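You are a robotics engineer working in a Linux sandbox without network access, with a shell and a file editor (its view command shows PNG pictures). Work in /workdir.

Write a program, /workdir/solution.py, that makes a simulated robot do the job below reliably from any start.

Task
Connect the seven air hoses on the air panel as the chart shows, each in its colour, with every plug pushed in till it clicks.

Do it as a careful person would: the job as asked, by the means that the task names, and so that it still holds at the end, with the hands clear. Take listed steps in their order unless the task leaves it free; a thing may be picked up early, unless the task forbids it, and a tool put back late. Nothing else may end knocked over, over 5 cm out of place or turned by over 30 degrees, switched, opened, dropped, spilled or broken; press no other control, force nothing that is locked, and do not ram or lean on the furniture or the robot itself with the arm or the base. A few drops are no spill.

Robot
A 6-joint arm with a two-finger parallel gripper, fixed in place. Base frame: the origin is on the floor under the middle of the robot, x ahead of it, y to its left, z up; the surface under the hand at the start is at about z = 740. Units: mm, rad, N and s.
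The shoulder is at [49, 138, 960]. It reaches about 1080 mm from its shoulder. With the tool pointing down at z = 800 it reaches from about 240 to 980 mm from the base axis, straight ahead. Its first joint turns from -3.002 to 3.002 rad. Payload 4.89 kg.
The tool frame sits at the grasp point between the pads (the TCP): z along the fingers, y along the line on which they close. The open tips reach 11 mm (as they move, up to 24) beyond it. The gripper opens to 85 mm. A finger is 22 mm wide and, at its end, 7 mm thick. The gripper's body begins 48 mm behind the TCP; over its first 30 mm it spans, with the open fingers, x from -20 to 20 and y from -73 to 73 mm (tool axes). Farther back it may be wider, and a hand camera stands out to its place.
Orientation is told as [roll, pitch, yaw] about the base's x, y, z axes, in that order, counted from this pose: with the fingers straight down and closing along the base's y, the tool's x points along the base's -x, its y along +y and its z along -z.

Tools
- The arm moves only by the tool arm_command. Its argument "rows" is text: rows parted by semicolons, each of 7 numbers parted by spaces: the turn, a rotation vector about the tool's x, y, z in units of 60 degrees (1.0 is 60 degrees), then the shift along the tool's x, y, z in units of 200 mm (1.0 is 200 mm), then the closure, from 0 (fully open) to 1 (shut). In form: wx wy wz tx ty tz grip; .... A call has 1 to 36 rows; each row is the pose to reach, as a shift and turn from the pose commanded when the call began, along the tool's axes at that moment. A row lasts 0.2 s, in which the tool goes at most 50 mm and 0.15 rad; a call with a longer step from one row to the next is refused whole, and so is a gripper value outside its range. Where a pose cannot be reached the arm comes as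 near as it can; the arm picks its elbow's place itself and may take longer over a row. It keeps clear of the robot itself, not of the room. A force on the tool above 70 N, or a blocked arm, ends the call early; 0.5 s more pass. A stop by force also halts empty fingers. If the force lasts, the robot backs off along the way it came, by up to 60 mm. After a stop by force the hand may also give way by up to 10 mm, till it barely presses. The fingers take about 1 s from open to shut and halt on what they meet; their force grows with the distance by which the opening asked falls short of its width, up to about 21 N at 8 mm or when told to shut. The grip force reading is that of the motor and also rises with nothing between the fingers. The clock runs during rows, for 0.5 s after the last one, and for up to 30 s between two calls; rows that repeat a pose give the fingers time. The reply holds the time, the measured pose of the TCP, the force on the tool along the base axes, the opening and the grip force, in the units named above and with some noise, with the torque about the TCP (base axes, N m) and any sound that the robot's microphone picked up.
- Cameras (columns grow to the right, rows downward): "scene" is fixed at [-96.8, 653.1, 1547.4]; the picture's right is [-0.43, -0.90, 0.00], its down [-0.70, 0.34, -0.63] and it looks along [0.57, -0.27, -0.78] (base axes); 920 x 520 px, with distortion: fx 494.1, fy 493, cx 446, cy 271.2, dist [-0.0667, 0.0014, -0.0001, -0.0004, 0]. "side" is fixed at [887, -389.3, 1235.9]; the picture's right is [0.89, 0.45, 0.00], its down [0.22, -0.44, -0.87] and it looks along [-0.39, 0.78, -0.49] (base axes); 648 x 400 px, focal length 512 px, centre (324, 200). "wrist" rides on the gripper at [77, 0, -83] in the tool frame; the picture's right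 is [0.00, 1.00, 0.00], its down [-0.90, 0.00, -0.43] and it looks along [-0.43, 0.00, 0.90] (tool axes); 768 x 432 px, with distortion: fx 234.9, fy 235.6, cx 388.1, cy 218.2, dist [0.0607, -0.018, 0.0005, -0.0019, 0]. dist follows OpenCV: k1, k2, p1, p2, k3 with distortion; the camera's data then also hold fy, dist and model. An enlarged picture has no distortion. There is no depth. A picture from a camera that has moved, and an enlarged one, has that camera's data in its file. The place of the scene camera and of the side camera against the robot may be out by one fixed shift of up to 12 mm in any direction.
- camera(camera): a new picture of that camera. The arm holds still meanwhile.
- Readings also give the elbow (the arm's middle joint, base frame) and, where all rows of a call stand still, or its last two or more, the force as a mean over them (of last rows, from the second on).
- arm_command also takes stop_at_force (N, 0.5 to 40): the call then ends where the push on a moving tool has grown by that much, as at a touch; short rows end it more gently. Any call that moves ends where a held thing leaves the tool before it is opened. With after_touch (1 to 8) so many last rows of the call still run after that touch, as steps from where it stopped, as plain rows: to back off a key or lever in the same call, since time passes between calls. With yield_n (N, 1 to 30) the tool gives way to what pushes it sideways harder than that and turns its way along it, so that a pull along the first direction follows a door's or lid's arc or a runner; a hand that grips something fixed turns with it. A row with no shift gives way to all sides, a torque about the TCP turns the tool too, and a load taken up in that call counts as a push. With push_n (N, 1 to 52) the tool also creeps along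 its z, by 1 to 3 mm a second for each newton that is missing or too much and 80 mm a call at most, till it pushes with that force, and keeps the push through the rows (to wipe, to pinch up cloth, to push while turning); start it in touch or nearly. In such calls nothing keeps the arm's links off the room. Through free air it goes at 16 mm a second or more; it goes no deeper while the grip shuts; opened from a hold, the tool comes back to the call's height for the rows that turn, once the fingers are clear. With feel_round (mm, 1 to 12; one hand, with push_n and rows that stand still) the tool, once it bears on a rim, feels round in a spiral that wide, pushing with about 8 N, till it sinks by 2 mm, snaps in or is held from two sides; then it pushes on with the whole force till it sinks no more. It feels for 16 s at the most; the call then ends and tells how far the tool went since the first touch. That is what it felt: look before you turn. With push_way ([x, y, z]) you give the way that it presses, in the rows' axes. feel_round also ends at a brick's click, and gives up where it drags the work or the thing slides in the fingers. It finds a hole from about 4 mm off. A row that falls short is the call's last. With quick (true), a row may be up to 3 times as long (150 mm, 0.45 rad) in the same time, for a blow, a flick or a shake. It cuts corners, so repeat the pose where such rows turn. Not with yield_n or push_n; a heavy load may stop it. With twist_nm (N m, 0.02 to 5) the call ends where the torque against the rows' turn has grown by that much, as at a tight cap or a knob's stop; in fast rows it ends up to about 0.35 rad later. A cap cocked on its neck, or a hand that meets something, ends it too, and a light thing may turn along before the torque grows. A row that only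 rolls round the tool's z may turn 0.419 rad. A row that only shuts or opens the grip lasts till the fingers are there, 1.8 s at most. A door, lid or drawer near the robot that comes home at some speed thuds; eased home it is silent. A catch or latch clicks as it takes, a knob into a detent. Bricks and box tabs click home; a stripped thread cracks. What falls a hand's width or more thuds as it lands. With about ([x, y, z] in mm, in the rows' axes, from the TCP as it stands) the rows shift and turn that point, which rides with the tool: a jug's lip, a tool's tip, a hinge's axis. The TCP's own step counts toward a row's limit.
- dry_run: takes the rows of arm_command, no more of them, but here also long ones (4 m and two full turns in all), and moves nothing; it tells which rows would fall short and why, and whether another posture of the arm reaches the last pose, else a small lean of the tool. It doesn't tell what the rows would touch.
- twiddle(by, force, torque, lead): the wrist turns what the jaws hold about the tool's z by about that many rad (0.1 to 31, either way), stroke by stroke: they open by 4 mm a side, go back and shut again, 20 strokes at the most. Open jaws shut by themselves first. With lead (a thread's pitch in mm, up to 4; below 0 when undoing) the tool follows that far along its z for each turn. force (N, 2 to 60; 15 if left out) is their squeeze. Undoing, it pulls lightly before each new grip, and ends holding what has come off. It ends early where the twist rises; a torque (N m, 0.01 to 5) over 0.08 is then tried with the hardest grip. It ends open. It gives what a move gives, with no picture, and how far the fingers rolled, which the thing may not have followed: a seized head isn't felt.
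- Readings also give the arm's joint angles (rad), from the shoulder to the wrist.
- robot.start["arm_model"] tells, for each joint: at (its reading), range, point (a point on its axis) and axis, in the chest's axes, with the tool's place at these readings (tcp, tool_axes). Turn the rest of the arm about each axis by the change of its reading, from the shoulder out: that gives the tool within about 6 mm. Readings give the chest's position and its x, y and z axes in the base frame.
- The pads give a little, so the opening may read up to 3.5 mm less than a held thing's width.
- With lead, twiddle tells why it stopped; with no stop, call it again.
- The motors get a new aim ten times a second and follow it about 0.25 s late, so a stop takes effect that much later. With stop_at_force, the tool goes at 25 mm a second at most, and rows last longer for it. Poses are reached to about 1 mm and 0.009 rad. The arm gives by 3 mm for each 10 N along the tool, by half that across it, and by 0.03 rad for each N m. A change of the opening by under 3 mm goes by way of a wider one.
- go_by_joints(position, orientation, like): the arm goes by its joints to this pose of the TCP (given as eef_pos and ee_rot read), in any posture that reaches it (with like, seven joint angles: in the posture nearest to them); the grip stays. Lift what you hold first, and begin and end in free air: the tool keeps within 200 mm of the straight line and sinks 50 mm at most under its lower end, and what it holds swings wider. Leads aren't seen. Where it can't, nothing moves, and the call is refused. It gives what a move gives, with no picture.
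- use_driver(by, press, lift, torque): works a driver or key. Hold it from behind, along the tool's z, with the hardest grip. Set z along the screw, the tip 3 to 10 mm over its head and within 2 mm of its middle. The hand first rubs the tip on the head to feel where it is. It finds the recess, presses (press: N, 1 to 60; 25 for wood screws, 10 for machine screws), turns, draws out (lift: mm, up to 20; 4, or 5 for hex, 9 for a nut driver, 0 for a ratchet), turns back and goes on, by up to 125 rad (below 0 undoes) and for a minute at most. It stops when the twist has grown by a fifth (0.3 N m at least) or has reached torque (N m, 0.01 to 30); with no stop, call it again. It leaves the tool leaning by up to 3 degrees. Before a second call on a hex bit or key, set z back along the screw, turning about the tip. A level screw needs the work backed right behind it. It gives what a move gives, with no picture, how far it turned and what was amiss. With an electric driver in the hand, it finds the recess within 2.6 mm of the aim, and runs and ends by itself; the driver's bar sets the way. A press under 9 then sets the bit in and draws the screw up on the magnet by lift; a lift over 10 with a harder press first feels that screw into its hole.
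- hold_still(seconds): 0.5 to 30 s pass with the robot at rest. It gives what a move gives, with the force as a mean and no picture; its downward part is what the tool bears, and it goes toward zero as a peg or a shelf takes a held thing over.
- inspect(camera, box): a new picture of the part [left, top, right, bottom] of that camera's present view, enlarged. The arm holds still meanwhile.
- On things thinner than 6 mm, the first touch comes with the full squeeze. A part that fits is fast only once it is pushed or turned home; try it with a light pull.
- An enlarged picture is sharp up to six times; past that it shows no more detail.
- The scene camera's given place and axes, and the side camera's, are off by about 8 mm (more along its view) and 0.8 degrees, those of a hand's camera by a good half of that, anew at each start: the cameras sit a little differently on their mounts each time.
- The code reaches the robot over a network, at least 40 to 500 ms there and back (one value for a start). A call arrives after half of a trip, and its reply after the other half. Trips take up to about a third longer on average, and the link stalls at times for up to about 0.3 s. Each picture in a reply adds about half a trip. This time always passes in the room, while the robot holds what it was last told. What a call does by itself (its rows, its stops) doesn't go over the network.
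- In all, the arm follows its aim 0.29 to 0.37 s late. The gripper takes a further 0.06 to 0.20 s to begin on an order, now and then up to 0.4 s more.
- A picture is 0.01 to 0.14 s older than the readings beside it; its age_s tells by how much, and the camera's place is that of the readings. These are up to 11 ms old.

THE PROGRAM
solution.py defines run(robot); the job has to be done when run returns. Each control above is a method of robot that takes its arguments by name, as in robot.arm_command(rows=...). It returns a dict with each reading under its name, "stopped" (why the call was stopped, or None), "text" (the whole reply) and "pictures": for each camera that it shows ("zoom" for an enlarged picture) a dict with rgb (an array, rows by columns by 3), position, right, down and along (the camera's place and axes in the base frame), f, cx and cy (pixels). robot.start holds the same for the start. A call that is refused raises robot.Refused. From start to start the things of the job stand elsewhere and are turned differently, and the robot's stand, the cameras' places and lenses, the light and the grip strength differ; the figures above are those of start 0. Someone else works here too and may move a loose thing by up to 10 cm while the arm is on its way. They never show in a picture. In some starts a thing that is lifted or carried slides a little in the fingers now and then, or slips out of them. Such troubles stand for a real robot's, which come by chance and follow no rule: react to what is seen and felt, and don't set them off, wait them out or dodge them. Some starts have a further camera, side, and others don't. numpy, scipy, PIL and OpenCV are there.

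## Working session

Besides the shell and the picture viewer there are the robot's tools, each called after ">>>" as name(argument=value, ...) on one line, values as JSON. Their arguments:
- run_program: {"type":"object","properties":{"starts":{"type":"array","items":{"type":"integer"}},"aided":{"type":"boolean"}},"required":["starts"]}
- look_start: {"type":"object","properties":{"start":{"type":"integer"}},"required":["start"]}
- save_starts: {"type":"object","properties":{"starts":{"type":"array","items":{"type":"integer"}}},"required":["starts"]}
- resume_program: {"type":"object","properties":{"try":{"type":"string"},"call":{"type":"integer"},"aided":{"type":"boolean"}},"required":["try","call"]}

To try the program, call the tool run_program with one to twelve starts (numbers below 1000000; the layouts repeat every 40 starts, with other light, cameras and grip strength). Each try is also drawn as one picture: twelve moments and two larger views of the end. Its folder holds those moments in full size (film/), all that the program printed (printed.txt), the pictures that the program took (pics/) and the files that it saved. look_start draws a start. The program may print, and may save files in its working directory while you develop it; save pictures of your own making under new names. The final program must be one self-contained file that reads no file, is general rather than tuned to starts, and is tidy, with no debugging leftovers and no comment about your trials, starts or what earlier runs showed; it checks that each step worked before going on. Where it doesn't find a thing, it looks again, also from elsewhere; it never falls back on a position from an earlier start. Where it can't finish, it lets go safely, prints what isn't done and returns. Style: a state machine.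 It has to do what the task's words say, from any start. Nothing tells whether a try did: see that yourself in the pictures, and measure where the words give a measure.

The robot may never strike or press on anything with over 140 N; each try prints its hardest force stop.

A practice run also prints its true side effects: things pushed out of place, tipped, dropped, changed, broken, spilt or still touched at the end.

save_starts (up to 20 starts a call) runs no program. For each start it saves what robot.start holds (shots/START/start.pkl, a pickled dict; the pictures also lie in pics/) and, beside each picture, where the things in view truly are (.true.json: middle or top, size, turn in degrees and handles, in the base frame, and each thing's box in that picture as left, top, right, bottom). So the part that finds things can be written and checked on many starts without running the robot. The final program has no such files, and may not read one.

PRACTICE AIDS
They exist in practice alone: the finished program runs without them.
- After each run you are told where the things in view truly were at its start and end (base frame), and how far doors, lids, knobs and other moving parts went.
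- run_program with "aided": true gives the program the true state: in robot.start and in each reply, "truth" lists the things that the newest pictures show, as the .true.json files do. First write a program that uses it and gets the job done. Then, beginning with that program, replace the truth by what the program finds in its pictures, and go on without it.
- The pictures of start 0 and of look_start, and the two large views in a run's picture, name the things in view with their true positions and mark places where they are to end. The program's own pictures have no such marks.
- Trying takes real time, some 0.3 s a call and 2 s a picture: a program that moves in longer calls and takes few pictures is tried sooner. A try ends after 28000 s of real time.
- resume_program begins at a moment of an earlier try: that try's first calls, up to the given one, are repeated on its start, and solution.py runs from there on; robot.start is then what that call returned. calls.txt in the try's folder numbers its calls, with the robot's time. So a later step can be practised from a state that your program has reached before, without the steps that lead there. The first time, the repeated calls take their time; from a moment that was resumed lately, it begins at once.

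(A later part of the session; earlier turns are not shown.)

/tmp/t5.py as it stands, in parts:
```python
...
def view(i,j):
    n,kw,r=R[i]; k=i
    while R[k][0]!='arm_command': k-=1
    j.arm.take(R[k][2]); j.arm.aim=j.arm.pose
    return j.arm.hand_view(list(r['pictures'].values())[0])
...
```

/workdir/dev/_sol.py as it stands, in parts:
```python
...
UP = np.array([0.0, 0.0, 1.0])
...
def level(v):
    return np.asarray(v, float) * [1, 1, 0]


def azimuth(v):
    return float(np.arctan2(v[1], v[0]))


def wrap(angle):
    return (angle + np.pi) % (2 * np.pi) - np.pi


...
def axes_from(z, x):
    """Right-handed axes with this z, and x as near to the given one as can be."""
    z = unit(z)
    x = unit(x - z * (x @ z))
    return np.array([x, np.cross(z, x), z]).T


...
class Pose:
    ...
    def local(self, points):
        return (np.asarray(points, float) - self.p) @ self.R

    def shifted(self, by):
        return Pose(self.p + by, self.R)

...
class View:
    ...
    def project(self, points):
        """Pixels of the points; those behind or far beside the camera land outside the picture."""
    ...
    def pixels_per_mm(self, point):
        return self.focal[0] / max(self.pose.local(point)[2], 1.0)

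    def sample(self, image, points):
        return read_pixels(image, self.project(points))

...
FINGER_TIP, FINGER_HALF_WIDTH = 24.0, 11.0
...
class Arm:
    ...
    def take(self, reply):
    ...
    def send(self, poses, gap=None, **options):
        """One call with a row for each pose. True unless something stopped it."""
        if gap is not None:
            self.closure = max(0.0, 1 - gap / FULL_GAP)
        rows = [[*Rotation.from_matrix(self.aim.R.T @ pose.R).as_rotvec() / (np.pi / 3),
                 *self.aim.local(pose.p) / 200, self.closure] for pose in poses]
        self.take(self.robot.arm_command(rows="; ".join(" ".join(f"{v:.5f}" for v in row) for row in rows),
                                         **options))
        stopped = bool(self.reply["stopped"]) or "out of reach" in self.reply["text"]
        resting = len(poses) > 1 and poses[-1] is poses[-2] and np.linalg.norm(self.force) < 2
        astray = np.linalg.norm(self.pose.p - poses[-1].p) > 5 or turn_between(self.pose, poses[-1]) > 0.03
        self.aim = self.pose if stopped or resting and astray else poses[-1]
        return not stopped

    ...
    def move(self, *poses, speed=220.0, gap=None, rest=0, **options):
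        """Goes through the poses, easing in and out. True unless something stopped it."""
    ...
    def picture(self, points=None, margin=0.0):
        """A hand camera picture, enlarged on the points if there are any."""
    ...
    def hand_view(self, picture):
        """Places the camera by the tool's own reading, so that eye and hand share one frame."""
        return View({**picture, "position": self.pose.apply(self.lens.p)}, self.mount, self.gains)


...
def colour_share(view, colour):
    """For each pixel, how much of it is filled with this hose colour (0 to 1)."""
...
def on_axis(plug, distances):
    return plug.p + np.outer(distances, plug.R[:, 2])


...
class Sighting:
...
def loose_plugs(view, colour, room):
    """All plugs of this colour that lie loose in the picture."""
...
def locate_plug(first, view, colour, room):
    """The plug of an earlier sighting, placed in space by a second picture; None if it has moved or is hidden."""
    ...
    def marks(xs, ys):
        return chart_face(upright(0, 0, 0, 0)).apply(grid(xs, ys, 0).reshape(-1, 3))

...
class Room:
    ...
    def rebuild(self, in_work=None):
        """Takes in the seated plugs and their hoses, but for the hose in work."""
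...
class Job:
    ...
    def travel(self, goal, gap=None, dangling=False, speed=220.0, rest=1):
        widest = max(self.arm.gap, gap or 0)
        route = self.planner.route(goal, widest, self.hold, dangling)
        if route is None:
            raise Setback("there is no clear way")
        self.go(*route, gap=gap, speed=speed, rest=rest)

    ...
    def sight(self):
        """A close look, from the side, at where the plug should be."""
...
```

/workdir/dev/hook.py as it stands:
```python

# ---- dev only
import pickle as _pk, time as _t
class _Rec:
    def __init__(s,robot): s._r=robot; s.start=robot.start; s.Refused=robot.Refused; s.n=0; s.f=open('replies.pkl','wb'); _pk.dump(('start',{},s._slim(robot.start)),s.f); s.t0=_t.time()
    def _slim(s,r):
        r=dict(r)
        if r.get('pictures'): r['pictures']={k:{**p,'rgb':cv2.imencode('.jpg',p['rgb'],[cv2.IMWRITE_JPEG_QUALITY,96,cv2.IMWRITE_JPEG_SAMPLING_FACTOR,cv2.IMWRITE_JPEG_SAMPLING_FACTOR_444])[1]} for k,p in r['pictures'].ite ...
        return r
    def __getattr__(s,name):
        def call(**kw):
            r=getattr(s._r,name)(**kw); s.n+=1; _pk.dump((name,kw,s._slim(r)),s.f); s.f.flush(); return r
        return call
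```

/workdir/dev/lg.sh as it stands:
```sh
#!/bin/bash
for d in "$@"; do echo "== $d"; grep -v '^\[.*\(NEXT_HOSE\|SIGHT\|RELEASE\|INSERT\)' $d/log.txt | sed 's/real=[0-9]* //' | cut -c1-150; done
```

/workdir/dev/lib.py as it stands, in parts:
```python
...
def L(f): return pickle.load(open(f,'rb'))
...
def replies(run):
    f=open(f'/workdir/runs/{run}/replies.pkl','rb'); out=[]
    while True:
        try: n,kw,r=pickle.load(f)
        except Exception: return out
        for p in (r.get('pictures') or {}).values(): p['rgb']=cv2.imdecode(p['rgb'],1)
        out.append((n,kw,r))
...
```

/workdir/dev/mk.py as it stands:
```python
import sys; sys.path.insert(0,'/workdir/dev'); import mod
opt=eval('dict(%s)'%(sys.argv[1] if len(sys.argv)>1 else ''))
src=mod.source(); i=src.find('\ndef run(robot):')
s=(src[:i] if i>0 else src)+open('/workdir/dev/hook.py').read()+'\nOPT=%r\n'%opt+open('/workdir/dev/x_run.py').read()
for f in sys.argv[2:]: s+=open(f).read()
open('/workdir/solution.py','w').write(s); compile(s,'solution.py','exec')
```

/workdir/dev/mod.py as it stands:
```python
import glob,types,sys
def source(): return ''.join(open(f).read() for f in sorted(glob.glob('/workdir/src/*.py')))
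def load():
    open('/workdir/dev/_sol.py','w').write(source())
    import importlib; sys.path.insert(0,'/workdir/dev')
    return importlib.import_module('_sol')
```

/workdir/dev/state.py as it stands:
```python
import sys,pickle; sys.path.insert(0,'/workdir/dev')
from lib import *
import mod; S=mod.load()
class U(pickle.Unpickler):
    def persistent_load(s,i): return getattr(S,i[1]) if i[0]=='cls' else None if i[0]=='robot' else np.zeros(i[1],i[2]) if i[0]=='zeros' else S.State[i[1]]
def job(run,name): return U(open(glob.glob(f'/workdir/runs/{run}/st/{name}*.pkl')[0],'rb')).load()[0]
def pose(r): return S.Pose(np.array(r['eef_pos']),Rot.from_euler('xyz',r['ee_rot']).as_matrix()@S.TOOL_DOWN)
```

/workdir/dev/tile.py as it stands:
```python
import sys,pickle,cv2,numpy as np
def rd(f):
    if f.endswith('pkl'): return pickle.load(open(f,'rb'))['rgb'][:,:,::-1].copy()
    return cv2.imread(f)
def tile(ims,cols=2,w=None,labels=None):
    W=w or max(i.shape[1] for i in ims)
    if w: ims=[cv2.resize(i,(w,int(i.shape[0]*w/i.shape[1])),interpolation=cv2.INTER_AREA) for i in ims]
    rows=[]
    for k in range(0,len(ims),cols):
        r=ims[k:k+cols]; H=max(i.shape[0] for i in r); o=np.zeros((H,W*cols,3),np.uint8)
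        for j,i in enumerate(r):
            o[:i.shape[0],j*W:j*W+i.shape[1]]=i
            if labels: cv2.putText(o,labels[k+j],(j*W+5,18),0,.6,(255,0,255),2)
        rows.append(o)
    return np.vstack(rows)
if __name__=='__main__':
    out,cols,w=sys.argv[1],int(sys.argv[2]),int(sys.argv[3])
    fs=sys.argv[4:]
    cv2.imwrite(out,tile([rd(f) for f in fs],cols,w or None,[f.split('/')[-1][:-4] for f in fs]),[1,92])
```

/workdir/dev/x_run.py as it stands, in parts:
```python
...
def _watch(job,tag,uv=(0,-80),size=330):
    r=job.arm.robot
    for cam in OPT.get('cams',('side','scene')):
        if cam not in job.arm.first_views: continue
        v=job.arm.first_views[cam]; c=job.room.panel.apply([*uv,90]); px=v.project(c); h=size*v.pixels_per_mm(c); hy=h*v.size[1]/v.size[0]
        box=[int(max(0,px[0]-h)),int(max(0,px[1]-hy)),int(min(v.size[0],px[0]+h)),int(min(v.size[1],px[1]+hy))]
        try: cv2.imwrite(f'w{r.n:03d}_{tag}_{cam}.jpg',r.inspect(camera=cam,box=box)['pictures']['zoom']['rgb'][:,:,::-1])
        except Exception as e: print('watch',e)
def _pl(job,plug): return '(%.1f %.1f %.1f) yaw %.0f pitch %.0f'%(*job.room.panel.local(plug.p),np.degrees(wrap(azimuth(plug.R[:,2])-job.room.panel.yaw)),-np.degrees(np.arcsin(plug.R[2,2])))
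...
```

View /workdir/view/a.jpg

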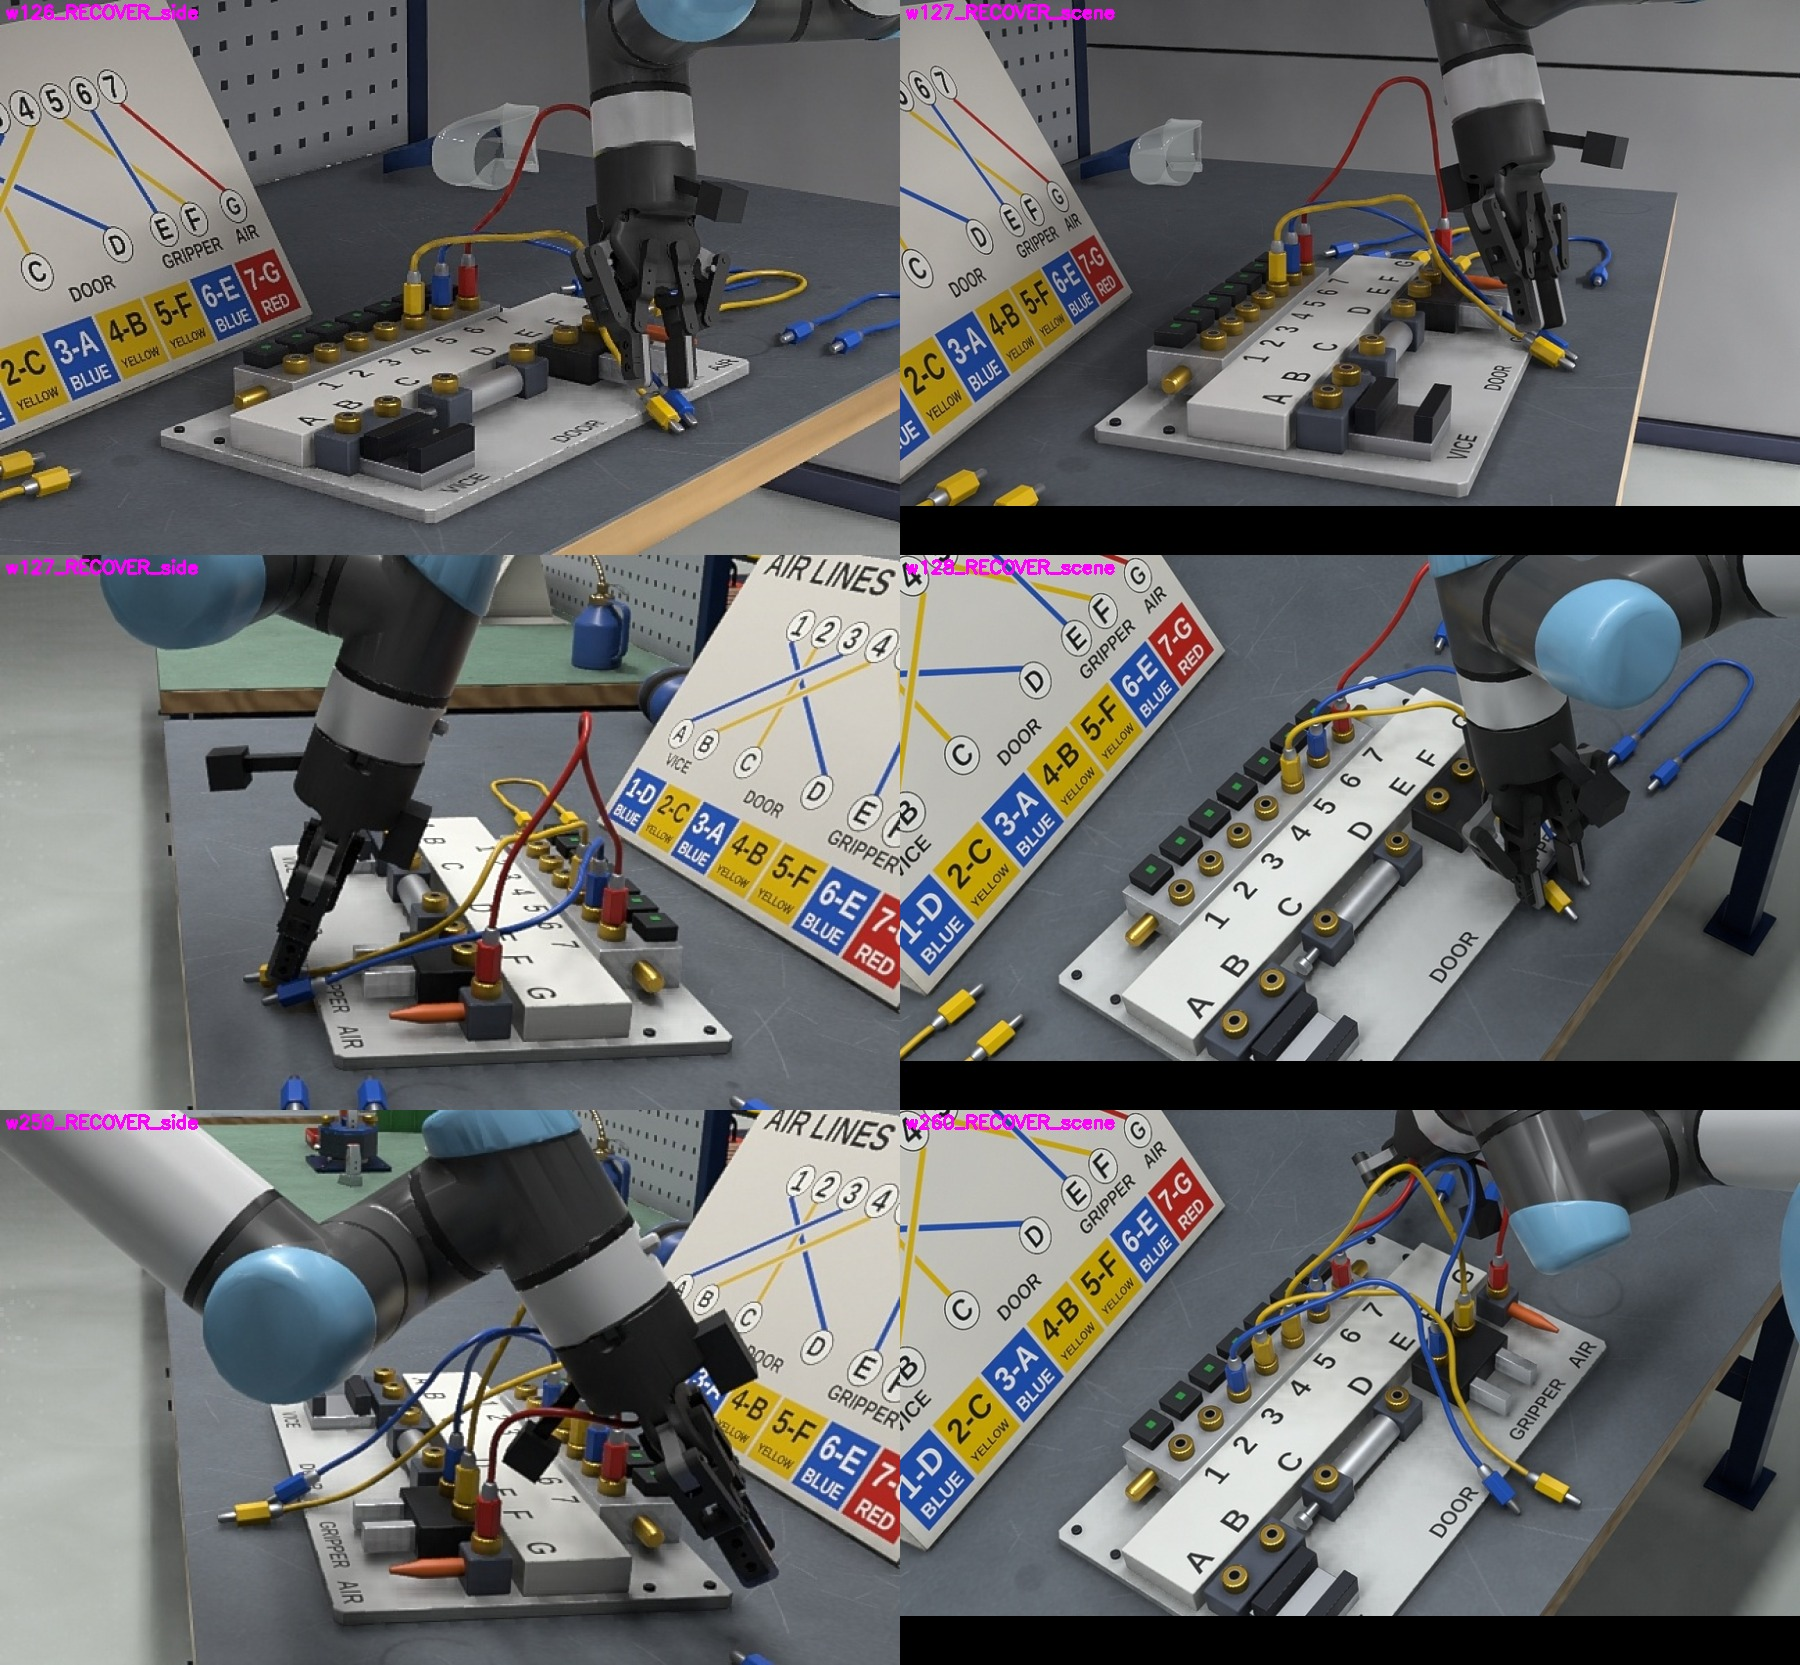

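```bash
cd /workdir && grep -n "" runs/019_start56/log.txt | awk -F: '/GRASP 3A/{f++} f>=2' | cut -d: -f2- | head -70 | cut -c1-120 | grep -v "press 5 \|press 13\|press 6 "; for s in 019_start49 019_start69 019_start56 019_start64 018_start35; do echo $s; grep "GRASP [0-9]\|free" runs/$s/log.txt | sed 's/.*GRASP//' | cut -c1-40 | tr '\n' '|' | sed 's/  */ /g'; echo; done
```

```text
[295] t=648 real=524 GRASP 3A (-18.0 -222.7 12.9) yaw -104 pitch 27 m0.93
   located ('(-18.3 -219.1 5.7) yaw -102 pitch 19', 0.9)
[302] t=659 real=532 CARRY 3A held [ 1.99 -0.   29.73] slant 61 gap 15.7
[304] t=666 real=538 INSERT 3A held [ 1.99 -0.   29.73] slant 61 gap 14.4
   press 2.5 [ 0.1 -1.1  2.2] [-0.27  0.15 -0.27] False
   press -4 [-0.3  0.4  0.5] [-1.26 -2.39  9.53] False
   press 2.5 [ 0.4 -2.   3.4] [ 0.21  0.09 -0.24] False
   press -4 [-0.3 -1.7  0.7] [ 0.03 -3.42 12.4 ] False
   press 2.5 [-0.3  2.2  1.2] [ 0.05  0.06 -0.35] False
   press -4 [-0.1  1.5  0.5] [0.05 0.53 7.55] False
   press 2.5 [ 1.4 -0.5  2.3] [ 0.08 -0.23 -0.17] False
   press -4 [ 2.  -0.9  0.5] [-0.64  0.56 10.64] False
   press 2.5 [-1.4  1.   2.1] [ 0.26  0.07 -0.41] False
   press -4 [-1.2  1.2  0.3] [ 1.57  0.69 10.28] False
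   press 2.5 [1.5 1.4 2.7] [-0.02  0.   -0.12] False
   press -4 [1.3 1.7 0.4] [-0.52 -0.26 10.13] False
   press 2.5 [-0.9 -1.4  2.7] [ 0.21  0.21 -0.02] False
   press -4 [-1.  -0.7  0.6] [ 1.85 -0.42 11.1 ] False
   press 2.5 [-0.3 -4.4  2.7] [-0.2  -0.32 -0.23] False
   press -4 [-0.4 -4.   0.4] [-1.37 -1.57 12.12] False
   press 2.5 [-0.7  2.8  2.3] [ 0.23 -0.41 -0.21] False
   press -4 [-0.4  4.7 -0. ] [-1.32 -0.66  8.61] False
   press 2.5 [-0.3 -6.3  2.1] [-0.05  0.08 -0.15] False
   press -4 [-0.4 -6.9 -4.1] [-0.52 -1.1   0.15] False
   press -8 [-0.3 -7.  -7.5] [-2.02 -2.3   1.32] False
   press -12 [-0.4 -6.7 -9.4] [-1.91 -2.62  5.84] False
   press -16 [ 0.3 -5.9 -9.9] [-2.   -1.86 16.29] False
   press -18.5 [  0.8  -4.8 -10.7] [ 0.02 -1.38 21.08] False
   press 2.5 [0.4 6.  1.7] [ 0.01  0.08 -0.31] False
   press -4 [-0.4  6.1 -1.1] [0.46 0.34 4.57] False
   press -6.5 [-0.6  6.7 -1.3] [0.88 0.78 9.83] False
INSERT: the plug didn't find the socket
[354] t=742 real=617 RECOVER 3A held [ 1.99 -0.   29.73] slant 61 gap 14.0
[356] t=742 real=621 MOVE_HOSE 3A held [ 1.99 -0.   29.73] slant 61 gap 14.0
[361] t=757 real=639 SIGHT 3A 
[364] t=762 real=644 GRASP 3A (-35.3 -223.8 7.0) yaw -103 pitch 0 m0.90
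   located ('(-35.8 -225.1 6.5) yaw -104 pitch 10', 0.85)
[371] t=774 real=655 CARRY 3A held [ 1.35  0.   23.44] slant 61 gap 16.1
[373] t=782 real=666 INSERT 3A held [ 1.35  0.   23.44] slant 61 gap 16.1
   press 2.5 [-0.1 -0.5  3.8] [-0.2  -0.2  -0.16] False
   press -4 [-0.   0.7 -3.5] [ 0.2  -0.3   7.61] False
   press -8 [ 0.   1.1 -7. ] [0.59 0.06 4.68] False
   press -12 [-0.3  1.1 -9. ] [ 0.25 -0.45 10.89] False
   press -16 [  0.   1. -13.] [ 0.41  0.02 10.14] True
[380] t=793 real=675 RELEASE 3A held [ 1.35  0.   23.44] slant 61 gap 16.1
[383] t=798 real=678 NEXT_HOSE 3A 
[383] t=798 real=678 SIGHT 4B 
[386] t=804 real=683 GRASP 4B (42.8 -232.1 9.9) yaw -93 pitch 10 m0.91
   located ('(42.5 -230.5 7.7) yaw -94 pitch 14', 0.91)
[393] t=817 real=691 CARRY 4B held [ 3.26  0.   21.23] slant 61 gap 15.9
[395] t=823 real=698 INSERT 4B held [ 3.26  0.   21.23] slant 61 gap 15.9
   press 2.5 [-0.3 -0.2  2.8] [ 0.14 -0.26 -0.2 ] False
   press -4 [ 0.   0.7 -3.3] [2.09 3.46 3.03] False
   press -8 [-0.1  0.9 -6.3] [0.08 3.83 3.56] False
019_start49
 7G (-261.4 -112.9 6.9) yaw 16 pitch -0 | free [ 157. -240. 0.]| 7G (198.2 -222.3 16.3) yaw -91 pitch 15| 6E (-303.6 -63.4 6.9) yaw -15 pitch 0 m| free [ 125. -229. 17.]| 5F (-258.8 46.0 7.0) yaw 2 pitch -0 m1.| free [ 59. -240. 0.]| 5F (48.0 -221.0 13.1) yaw -110 pitch 10| 6E (125.3 -224.8 12.9) yaw -101 pitch 1| 4B (-286.0 -202.5 7.0) yaw 20 pitch -0 | free [ 85. -224. 17.]| 3A (250.0 -174.0 6.9) yaw 165 pitch -0 | free [ 13. -225. 17.]| 2C (299.3 -119.5 6.9) yaw 158 pitch -0 | free [ -56. -246. 7.]| 1D (274.7 -2.3 7.0) yaw -143 pitch -0 m| 1D (-289.6 -129.2 7.0) yaw -8 pitch -0 | free [ -91. -227. 12.]| 3A (13.4 -219.5 13.0) yaw -92 pitch 15 | 4B (86.7 -219.8 13.2) yaw -99 pitch 14 | 1D (-89.5 -228.6 12.7) yaw -111 pitch 8|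 2C (-54.2 -247.8 7.0) yaw -81 pitch 0 m|
019_start69
 7G (-307.0 -110.8 7.0) yaw 0 pitch 0 m0| free [ 157. -240. 0.]| 7G (183.1 -232.8 16.0) yaw -91 pitch 9 | 6E (-276.0 -64.6 7.0) yaw -7 pitch -0 m| free [ 110. -217. 14.]| 5F (-270.6 -199.1 6.9) yaw -27 pitch 0 | free [ 50. -240. 0.]| 5F (75.4 -231.5 15.9) yaw -107 pitch 9 | 5F (76.7 -227.0 11.6) yaw -106 pitch 9 | 6E (115.5 -218.3 12.8) yaw -105 pitch 3| 4B (-259.7 48.2 7.0) yaw -4 pitch -0 m0| 4B (-289.0 -128.7 7.0) yaw -5 pitch -0 | free [ 45. -239. 7.]| 3A (247.8 -189.4 7.0) yaw 173 pitch 0 m| free [ 17. -211. 19.]| 2C (242.2 59.3 12.8) yaw -113 pitch 19 | 2C (130.7 2.8 37.2) yaw 21 pitch 20 m0.| 2C (317.5 -77.4 6.9) yaw 159 pitch 0 m0| free [ -53. -256. 7.]| 1D (301.8 -19.4 7.0) yaw -163 pitch 0 m| 1D (-289.7 -129.3 7.0) yaw -7 pitch -0 | free [ -74. -220. 10.]| 3A (17.7 -211.0 19.2) yaw -96 pitch 39 | 4B (45.3 -239.2 7.0) yaw -88 pitch 0 m0| 1D (-74.3 -222.7 13.2) yaw -105 pitch 1| 2C (-59.8 -262.4 7.0) yaw -89 pitch -0 |
019_start56
 7G (-262.6 -106.0 7.0) yaw -0 pitch 0 m| free [ 157. -240. 0.]| 7G (158.0 -228.4 16.0) yaw -96 pitch 13| 6E (-260.6 -70.3 7.0) yaw -12 pitch 0 m| free [ 127. -231. 16.]| 5F (-267.0 -193.5 7.0) yaw 10 pitch 0 m| free [ 59. -240. 0.]| 5F (64.8 -232.7 11.8) yaw -116 pitch 6 | 6E (127.3 -226.7 11.9) yaw -100 pitch 1| 4B (-220.6 132.9 7.0) yaw -33 pitch 0 m| 4B (-290.5 -129.7 7.0) yaw -3 pitch 0 m| free [ 43. -233. 11.]| 3A (284.2 -169.9 6.9) yaw -159 pitch 0 | free [ -18. -218. 7.]| 2C (298.5 -79.5 7.0) yaw 126 pitch 0 m0| free [-105. -214. 7.]| 1D (242.1 17.0 7.0) yaw -175 pitch -0 m| free [-159. -248. 7.]| 3A (-18.0 -222.7 12.9) yaw -104 pitch 2| 3A (-35.3 -223.8 7.0) yaw -103 pitch 0 | 4B (42.8 -232.1 9.9) yaw -93 pitch 10 m| 1D (-159.2 -247.5 7.0) yaw -118 pitch 0| 2C (-96.5 -217.5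 12.6) yaw -125 pitch 2|
019_start64
 7G (-268.9 -90.8 7.0) yaw 7 pitch 0 m1.| free [ 157. -240. 0.]| 7G (172.2 -234.2 7.0) yaw -52 pitch 0 m| 6E (-256.9 -56.5 7.0) yaw 0 pitch 0 m1.| free [ 75. -227. 18.]| 5F (-260.7 -185.5 7.0) yaw 6 pitch 0 m1| free [ 15. -240. 0.]| 5F (50.6 -224.5 17.2) yaw -113 pitch 19| 5F (145.3 -0.3 34.1) yaw 84 pitch 32 m0| 5F (144.0 6.8 30.2) yaw 97 pitch 40 m0.| 5F (31.5 -1.5 47.1) yaw -155 pitch -0 m| 5F (35.3 -0.9 48.1) yaw -38 pitch -0 m0|
018_start35
 7G (-314.4 -164.2 7.0) yaw -11 pitch -0| free [ 147. -240. 0.]| 7G (131.6 -220.0 7.0) yaw -105 pitch 0 | 6E (-264.6 -66.5 7.0) yaw -9 pitch -0 m| free [ 93. -224. 16.]| 5F (-284.1 -257.7 7.0) yaw -11 pitch -0| free [ 43. -240. 0.]| 5F (1.6 -212.4 7.1) yaw -116 pitch -0 m| 6E (92.6 -213.5 7.1) yaw -103 pitch 0 m| 4B (-244.6 125.9 7.0) yaw -1 pitch 0 m0| 4B (-289.2 -129.2 7.0) yaw -1 pitch -0 | free [ 27. -241. 7.]| 3A (299.8 -227.4 7.0) yaw -174 pitch -0| 3A (-290.0 -127.3 7.0) yaw -13 pitch 0 | free [ 5. -226. 16.]| 2C (292.6 -124.1 7.0) yaw -171 pitch -0| 2C (-290.1 -127.8 7.0) yaw -8 pitch -0 | free [ -16. -223. 17.]| 1D (283.8 -24.3 7.0) yaw 174 pitch 0 m1| 1D (-290.7 -125.7 7.0) yaw -11 pitch -0| free [ -90. -232. 15.]| 3A (6.6 -216.5 7.1) yaw -100 pitch 0 m0| 4B (26.3 -242.3 7.0) yaw -95 pitch 0 m0| 1D (-88.5 -223.8 7.0) yaw -108 pitch 0 | 2C (-29.8 -223.4 7.0) yaw -101 pitch 0 |
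```

```bash
cd /workdir && ls runs/019_start64/st | sed -n 18,30p | tr '\n' ' '; cat > /tmp/exp.py <<'EOF'

def exp(job):
    arm=job.arm; job.sight(); job.room.rebuild(in_work=job.link)
    def look(tag):
        job.sight(); print(tag,_pl(job,job.seen.plug),[_pl(job,s.plug) for s in loose_plugs(job.seen.view,'blue',job.room)]); cv2.imwrite(f'w{tag}.jpg',job.seen.view.rgb[:,:,::-1])
    look('a')
    for k in range(2):
        seen=job.seen
        def pose_for(plug):
            f=axes_from(plug.R[:,2],UP); way=f[:,1]*np.sign(-f[:,1]@job.room.panel.R[:,0])
            R=axes_from(-f[:,0],f[:,2])
            return Pose(plug.p+f[:,0]*(7+FINGER_TIP)+way*3,R),way
        pose,way=pose_for(seen.plug)
        job.travel(pose.shifted(-pose.R[:,2]*40),gap=30)
        seen=locate_plug(seen,arm.picture(seen.plug.p,55),job.link.colour,job.room)
        pose,way=pose_for(seen.plug)
        arm.move(pose.shifted(-pose.R[:,2]*10),speed=80,gap=0,rest=5)
        arm.move(pose.shifted(pose.R[:,2]*8),speed=12,stop_at_force=3)
        print('touch',pose.local(arm.pose.p),arm.force,arm.reply['stopped'])
        arm.move(arm.pose.shifted(pose.R[:,2]*1.0),speed=12,rest=2); print('press',pose.local(arm.pose.p),arm.force)
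        for i in range(3):
            arm.move(arm.aim.shifted(level(way)*10),speed=25); print('drag',pose.local(arm.pose.p),arm.force)
        _watch(job,'drag',(50,-220),90)
        arm.move(arm.aim.shifted(UP*40),speed=60)
        look('b%d'%k)
EOF
python3 dev/mk.py "cams=('side','scene'),resume='/workdir/runs/019_start64/st/119_SIGHT.pkl'" /tmp/exp.py
```

```text
105_CARRY.pkl 109_INSERT.pkl 119_NEXT_HOSE.pkl 119_SIGHT.pkl 128_RECOVER.pkl 130_SEARCH.pkl 133_SIGHT.pkl 139_RECOVER.pkl 141_SEARCH.pkl 144_SIGHT.pkl 151_RECOVER.pkl 153_SEARCH.pkl 158_SIGHT.pkl 
```

>>> resume_program(try="019_start64", call=119)

```text
start 64: the program ran to its end; ended at 331 s after 33 calls; force stops 0; side effects: none; picture: runs/020_start64/film.png
truly, at the start (base frame, mm): blue air hose middle [532.0, 675.0, 744.0]; blue hose plug middle [585.0, 593.0, 747.0], turned 140.0 degrees; blue hose plug middle [616.0, 624.0, 747.0], turned 135.0 degrees; yellow air hose middle [1012.0, 116.0, 746.0]; yellow hose plug middle [937.0, 178.0, 747.0], turned 55.0 degrees; yellow hose plug middle [970.0, 204.0, 747.0], turned -47.0 degrees; blue air hose middle [934.0, 30.0, 744.0]; blue hose plug middle [849.0, 78.0, 747.0], turned 141.0 degrees; blue hose plug middle [878.0, 111.0, 747.0], turned 138.0 degrees; yellow air hose middle [403.0, 548.0, 744.0]; yellow hose plug middle [463.0, 470.0, 747.0], turned 149.0 degrees; yellow hose plug middle [491.0, 504.0, 747.0], turned 134.0 degrees; yellow air hose middle [576.0, 786.0, 744.0]; yellow hose plug middle [616.0, 695.0, 747.0], turned 135.0 degrees; yellow hose plug middle [651.0, 721.0, 747.0], turned 120.0 degrees; blue air hose middle [1047.0, 158.0, 744.0]
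truly, at the end (base frame, mm): blue air hose middle [827.0, 303.0, 806.0]; blue hose plug middle [853.0, 403.0, 801.0], turned 126.0 degrees; blue hose plug middle [701.0, 247.0, 750.0], turned -129.0 degrees; yellow air hose middle [1012.0, 116.0, 746.0]; yellow hose plug middle [937.0, 178.0, 747.0], turned 55.0 degrees; yellow hose plug middle [970.0, 204.0, 747.0], turned -47.0 degrees; blue air hose middle [934.0, 30.0, 744.0]; blue hose plug middle [849.0, 78.0, 747.0], turned 141.0 degrees; blue hose plug middle [878.0, 111.0, 747.0], turned 138.0 degrees; yellow air hose middle [798.0, 325.0, 818.0]; yellow hose plug middle [684.0, 264.0, 750.0], turned 60.0 degrees; yellow hose plug middle [829.0, 427.0, 802.0], turned 126.0 degrees; yellow air hose middle [576.0, 786.0, 744.0]; yellow hose plug middle [616.0, 695.0, 747.0], turned 135.0 degrees; yellow hose plug middle [651.0, 721.0, 747.0], turned 120.0 degrees; blue air hose middle [1047.0, 158.0, 744.0]
plugged 567G clock 330.5 real 33
```

```bash
cd /workdir && cat runs/020_start64/log.txt; python3 dev/tile.py view/a.jpg 3 600 runs/020_start64/wa.jpg runs/020_start64/wb0.jpg runs/020_start64/wb1.jpg runs/020_start64/w*drag*
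```

```text
a (50.8 -224.6 17.3) yaw -113 pitch 19 ['(70.0 -223.8 16.3) yaw -115 pitch 17']
   located ('(53.1 -213.7 6.9) yaw -112 pitch 19', 0.96)
touch [-0.47 -0.35 -3.21] [0.2 0.7 0.9] stopped in row 6: the force on the tool changed by as much as was asked; the commanded pose now lies on the row's line, as far along as the tool got
press [-0.43 -0.44 -3.23] [0.06 0.14 2.85]
drag [ 0.18  9.98 -2.27] [ 0.2  0.1 -0.4]
drag [ 0.47 19.64 -2.27] [-0.4 -0.7 -0.3]
drag [ 0.61 29.67 -2.21] [-0.4  0.  -0.5]
b0 (48.0 -223.6 16.7) yaw -116 pitch 40 ['(69.9 -224.1 16.6) yaw -116 pitch 17']
   located ('(49.6 -216.6 10.5) yaw -112 pitch 17', 0.98)
touch [-0.1   0.2  -0.06] [-0.8 -0.5  0.3] stopped in row 7: the force on the tool changed by as much as was asked; the commanded pose now lies on the row's line, as far along as the tool got
press [0.02 0.24 0.01] [-0.7   0.15  2.47]
drag [-0.2  10.31  1.12] [-0.7  0.   0. ]
drag [ 0.54 19.76  0.79] [-0.7  0.1  0. ]
drag [ 0.07 30.15  1.14] [-0.2  0.8 -0.4]
b1 (46.5 -223.7 16.0) yaw -112 pitch 14 ['(70.1 -223.6 15.9) yaw -116 pitch 16']
```

View /workdir/view/a.jpg

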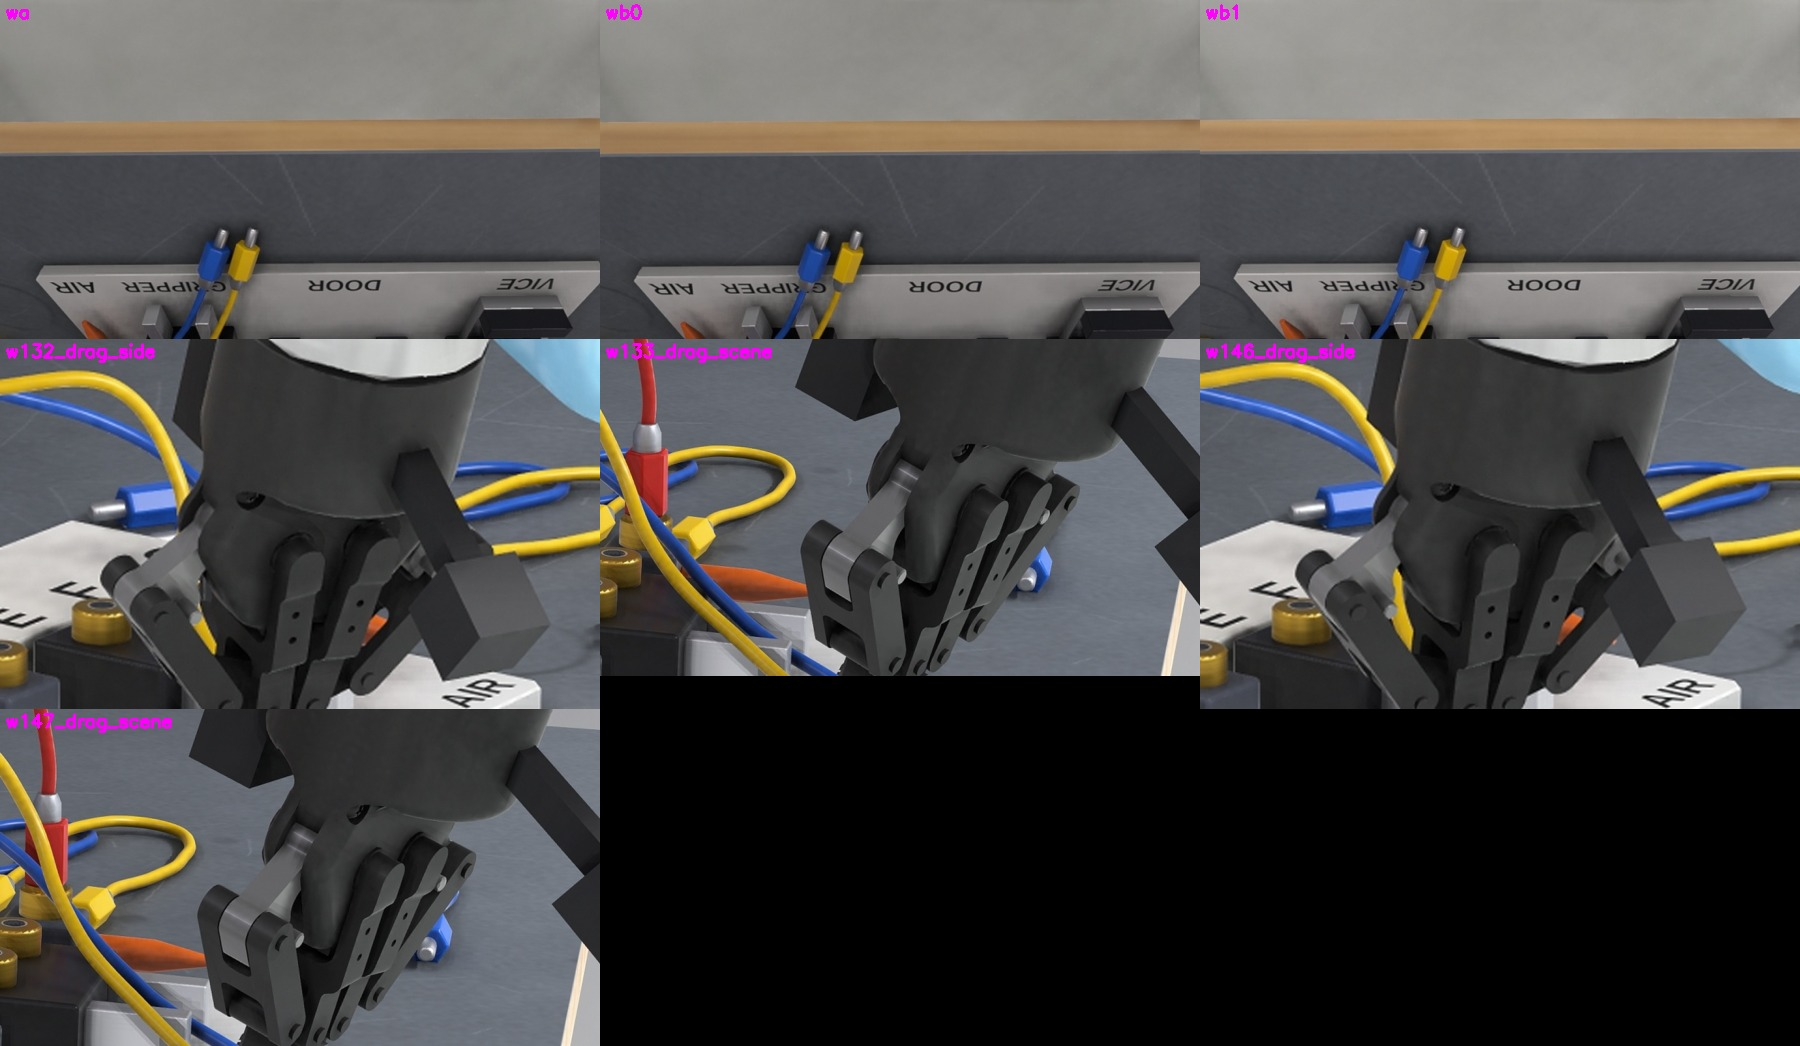

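```bash
cd /workdir && cat > dev/detset.py <<'EOF'
"""recorded search / sight pictures with the room as it was"""
from state import *
import os,re
def pl(room,plug): return '(%.0f %.0f %.0f y%.0f p%.0f)'%(*room.panel.local(plug.p),np.degrees(S.wrap(S.azimuth(plug.R[:,2])-room.panel.yaw)),-np.degrees(np.arcsin(plug.R[2,2])))
def views(run):
    R=replies(run); marks=[(int(m[1]),m[2]) for l in open(f'/workdir/runs/{run}/log.txt') if (m:=re.match(r'\[(\d+)\] \S+ \S+ (\w+)',l))]
    st=sorted(os.listdir(f'/workdir/runs/{run}/st'))
    for (n,state),(n2,_) in zip(marks,marks[1:]):
        if state not in('SEARCH','SIGHT','GRASP'): continue
        j=job(run,[f for f in st if int(f[:3])<=n][-1][:-4]); 
        for i in range(n+1,n2+1):
            name,kw,r=R[i]
            if name=='inspect' and kw['camera']=='wrist':
                j.arm.take(next(R[k][2] for k in range(i,0,-1) if R[k][0]=='arm_command'))
                yield i,state,j,j.arm.hand_view(r['pictures']['zoom'])
EOF
cat > /tmp/ds.py <<'EOF'
from detset import *
ims=[]
for run in sys.argv[1:]:
  for i,state,j,v in views(run):
    if state=='GRASP': continue
    for c in S.COLOURS:
        for s in S.loose_plugs(v,c,j.room):
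            sh=S.colour_share(v,c); nose=v.sample(sh,S.on_axis(s.plug,[18,20,22])).mean(); fer=v.sample(sh,S.on_axis(s.plug,[-17,-18.5,-20])).min()
            if s.match<0.75 or nose>0.3 or fer>0.4:
                px=v.project(s.plug.p); h=45*v.pixels_per_mm(s.plug.p)
                im=cv2.warpAffine(v.rgb[:,:,::-1],np.array([[75/h,0,75-px[0]*75/h],[0,75/h,75-px[1]*75/h]]),(150,150))
                a=(v.project(S.on_axis(s.plug,[0,25]))-px)*75/h+75; cv2.line(im,a[0].astype(int),a[1].astype(int),(255,0,255),1)
                cv2.putText(im,'m%.2f n%.1f f%.1f'%(s.match,nose,fer),(0,12),0,.42,(0,255,0),1); cv2.putText(im,'%s %d %s'%(run[-2:],i,c[0]),(0,145),0,.42,(0,255,0),1); ims.append(im)
pickle.dump(ims,open('/tmp/ims_%s.pkl'%sys.argv[1],'wb')); print(len(ims))
EOF
export OMP_NUM_THREADS=1; dev/py /tmp/ds.py 019_start69 019_start64 & dev/py /tmp/ds.py 019_start56 019_start49; wait; dev/py - <<'EOF'
from lib import *
ims=L('/tmp/ims_019_start69.pkl')+L('/tmp/ims_019_start56.pkl'); ims+=[ims[0]*0]*(-len(ims)%12)
cv2.imwrite('/workdir/view/a.jpg',np.vstack([np.hstack(ims[k:k+12]) for k in range(0,len(ims),12)]))
EOF
```

```text
27
62
```

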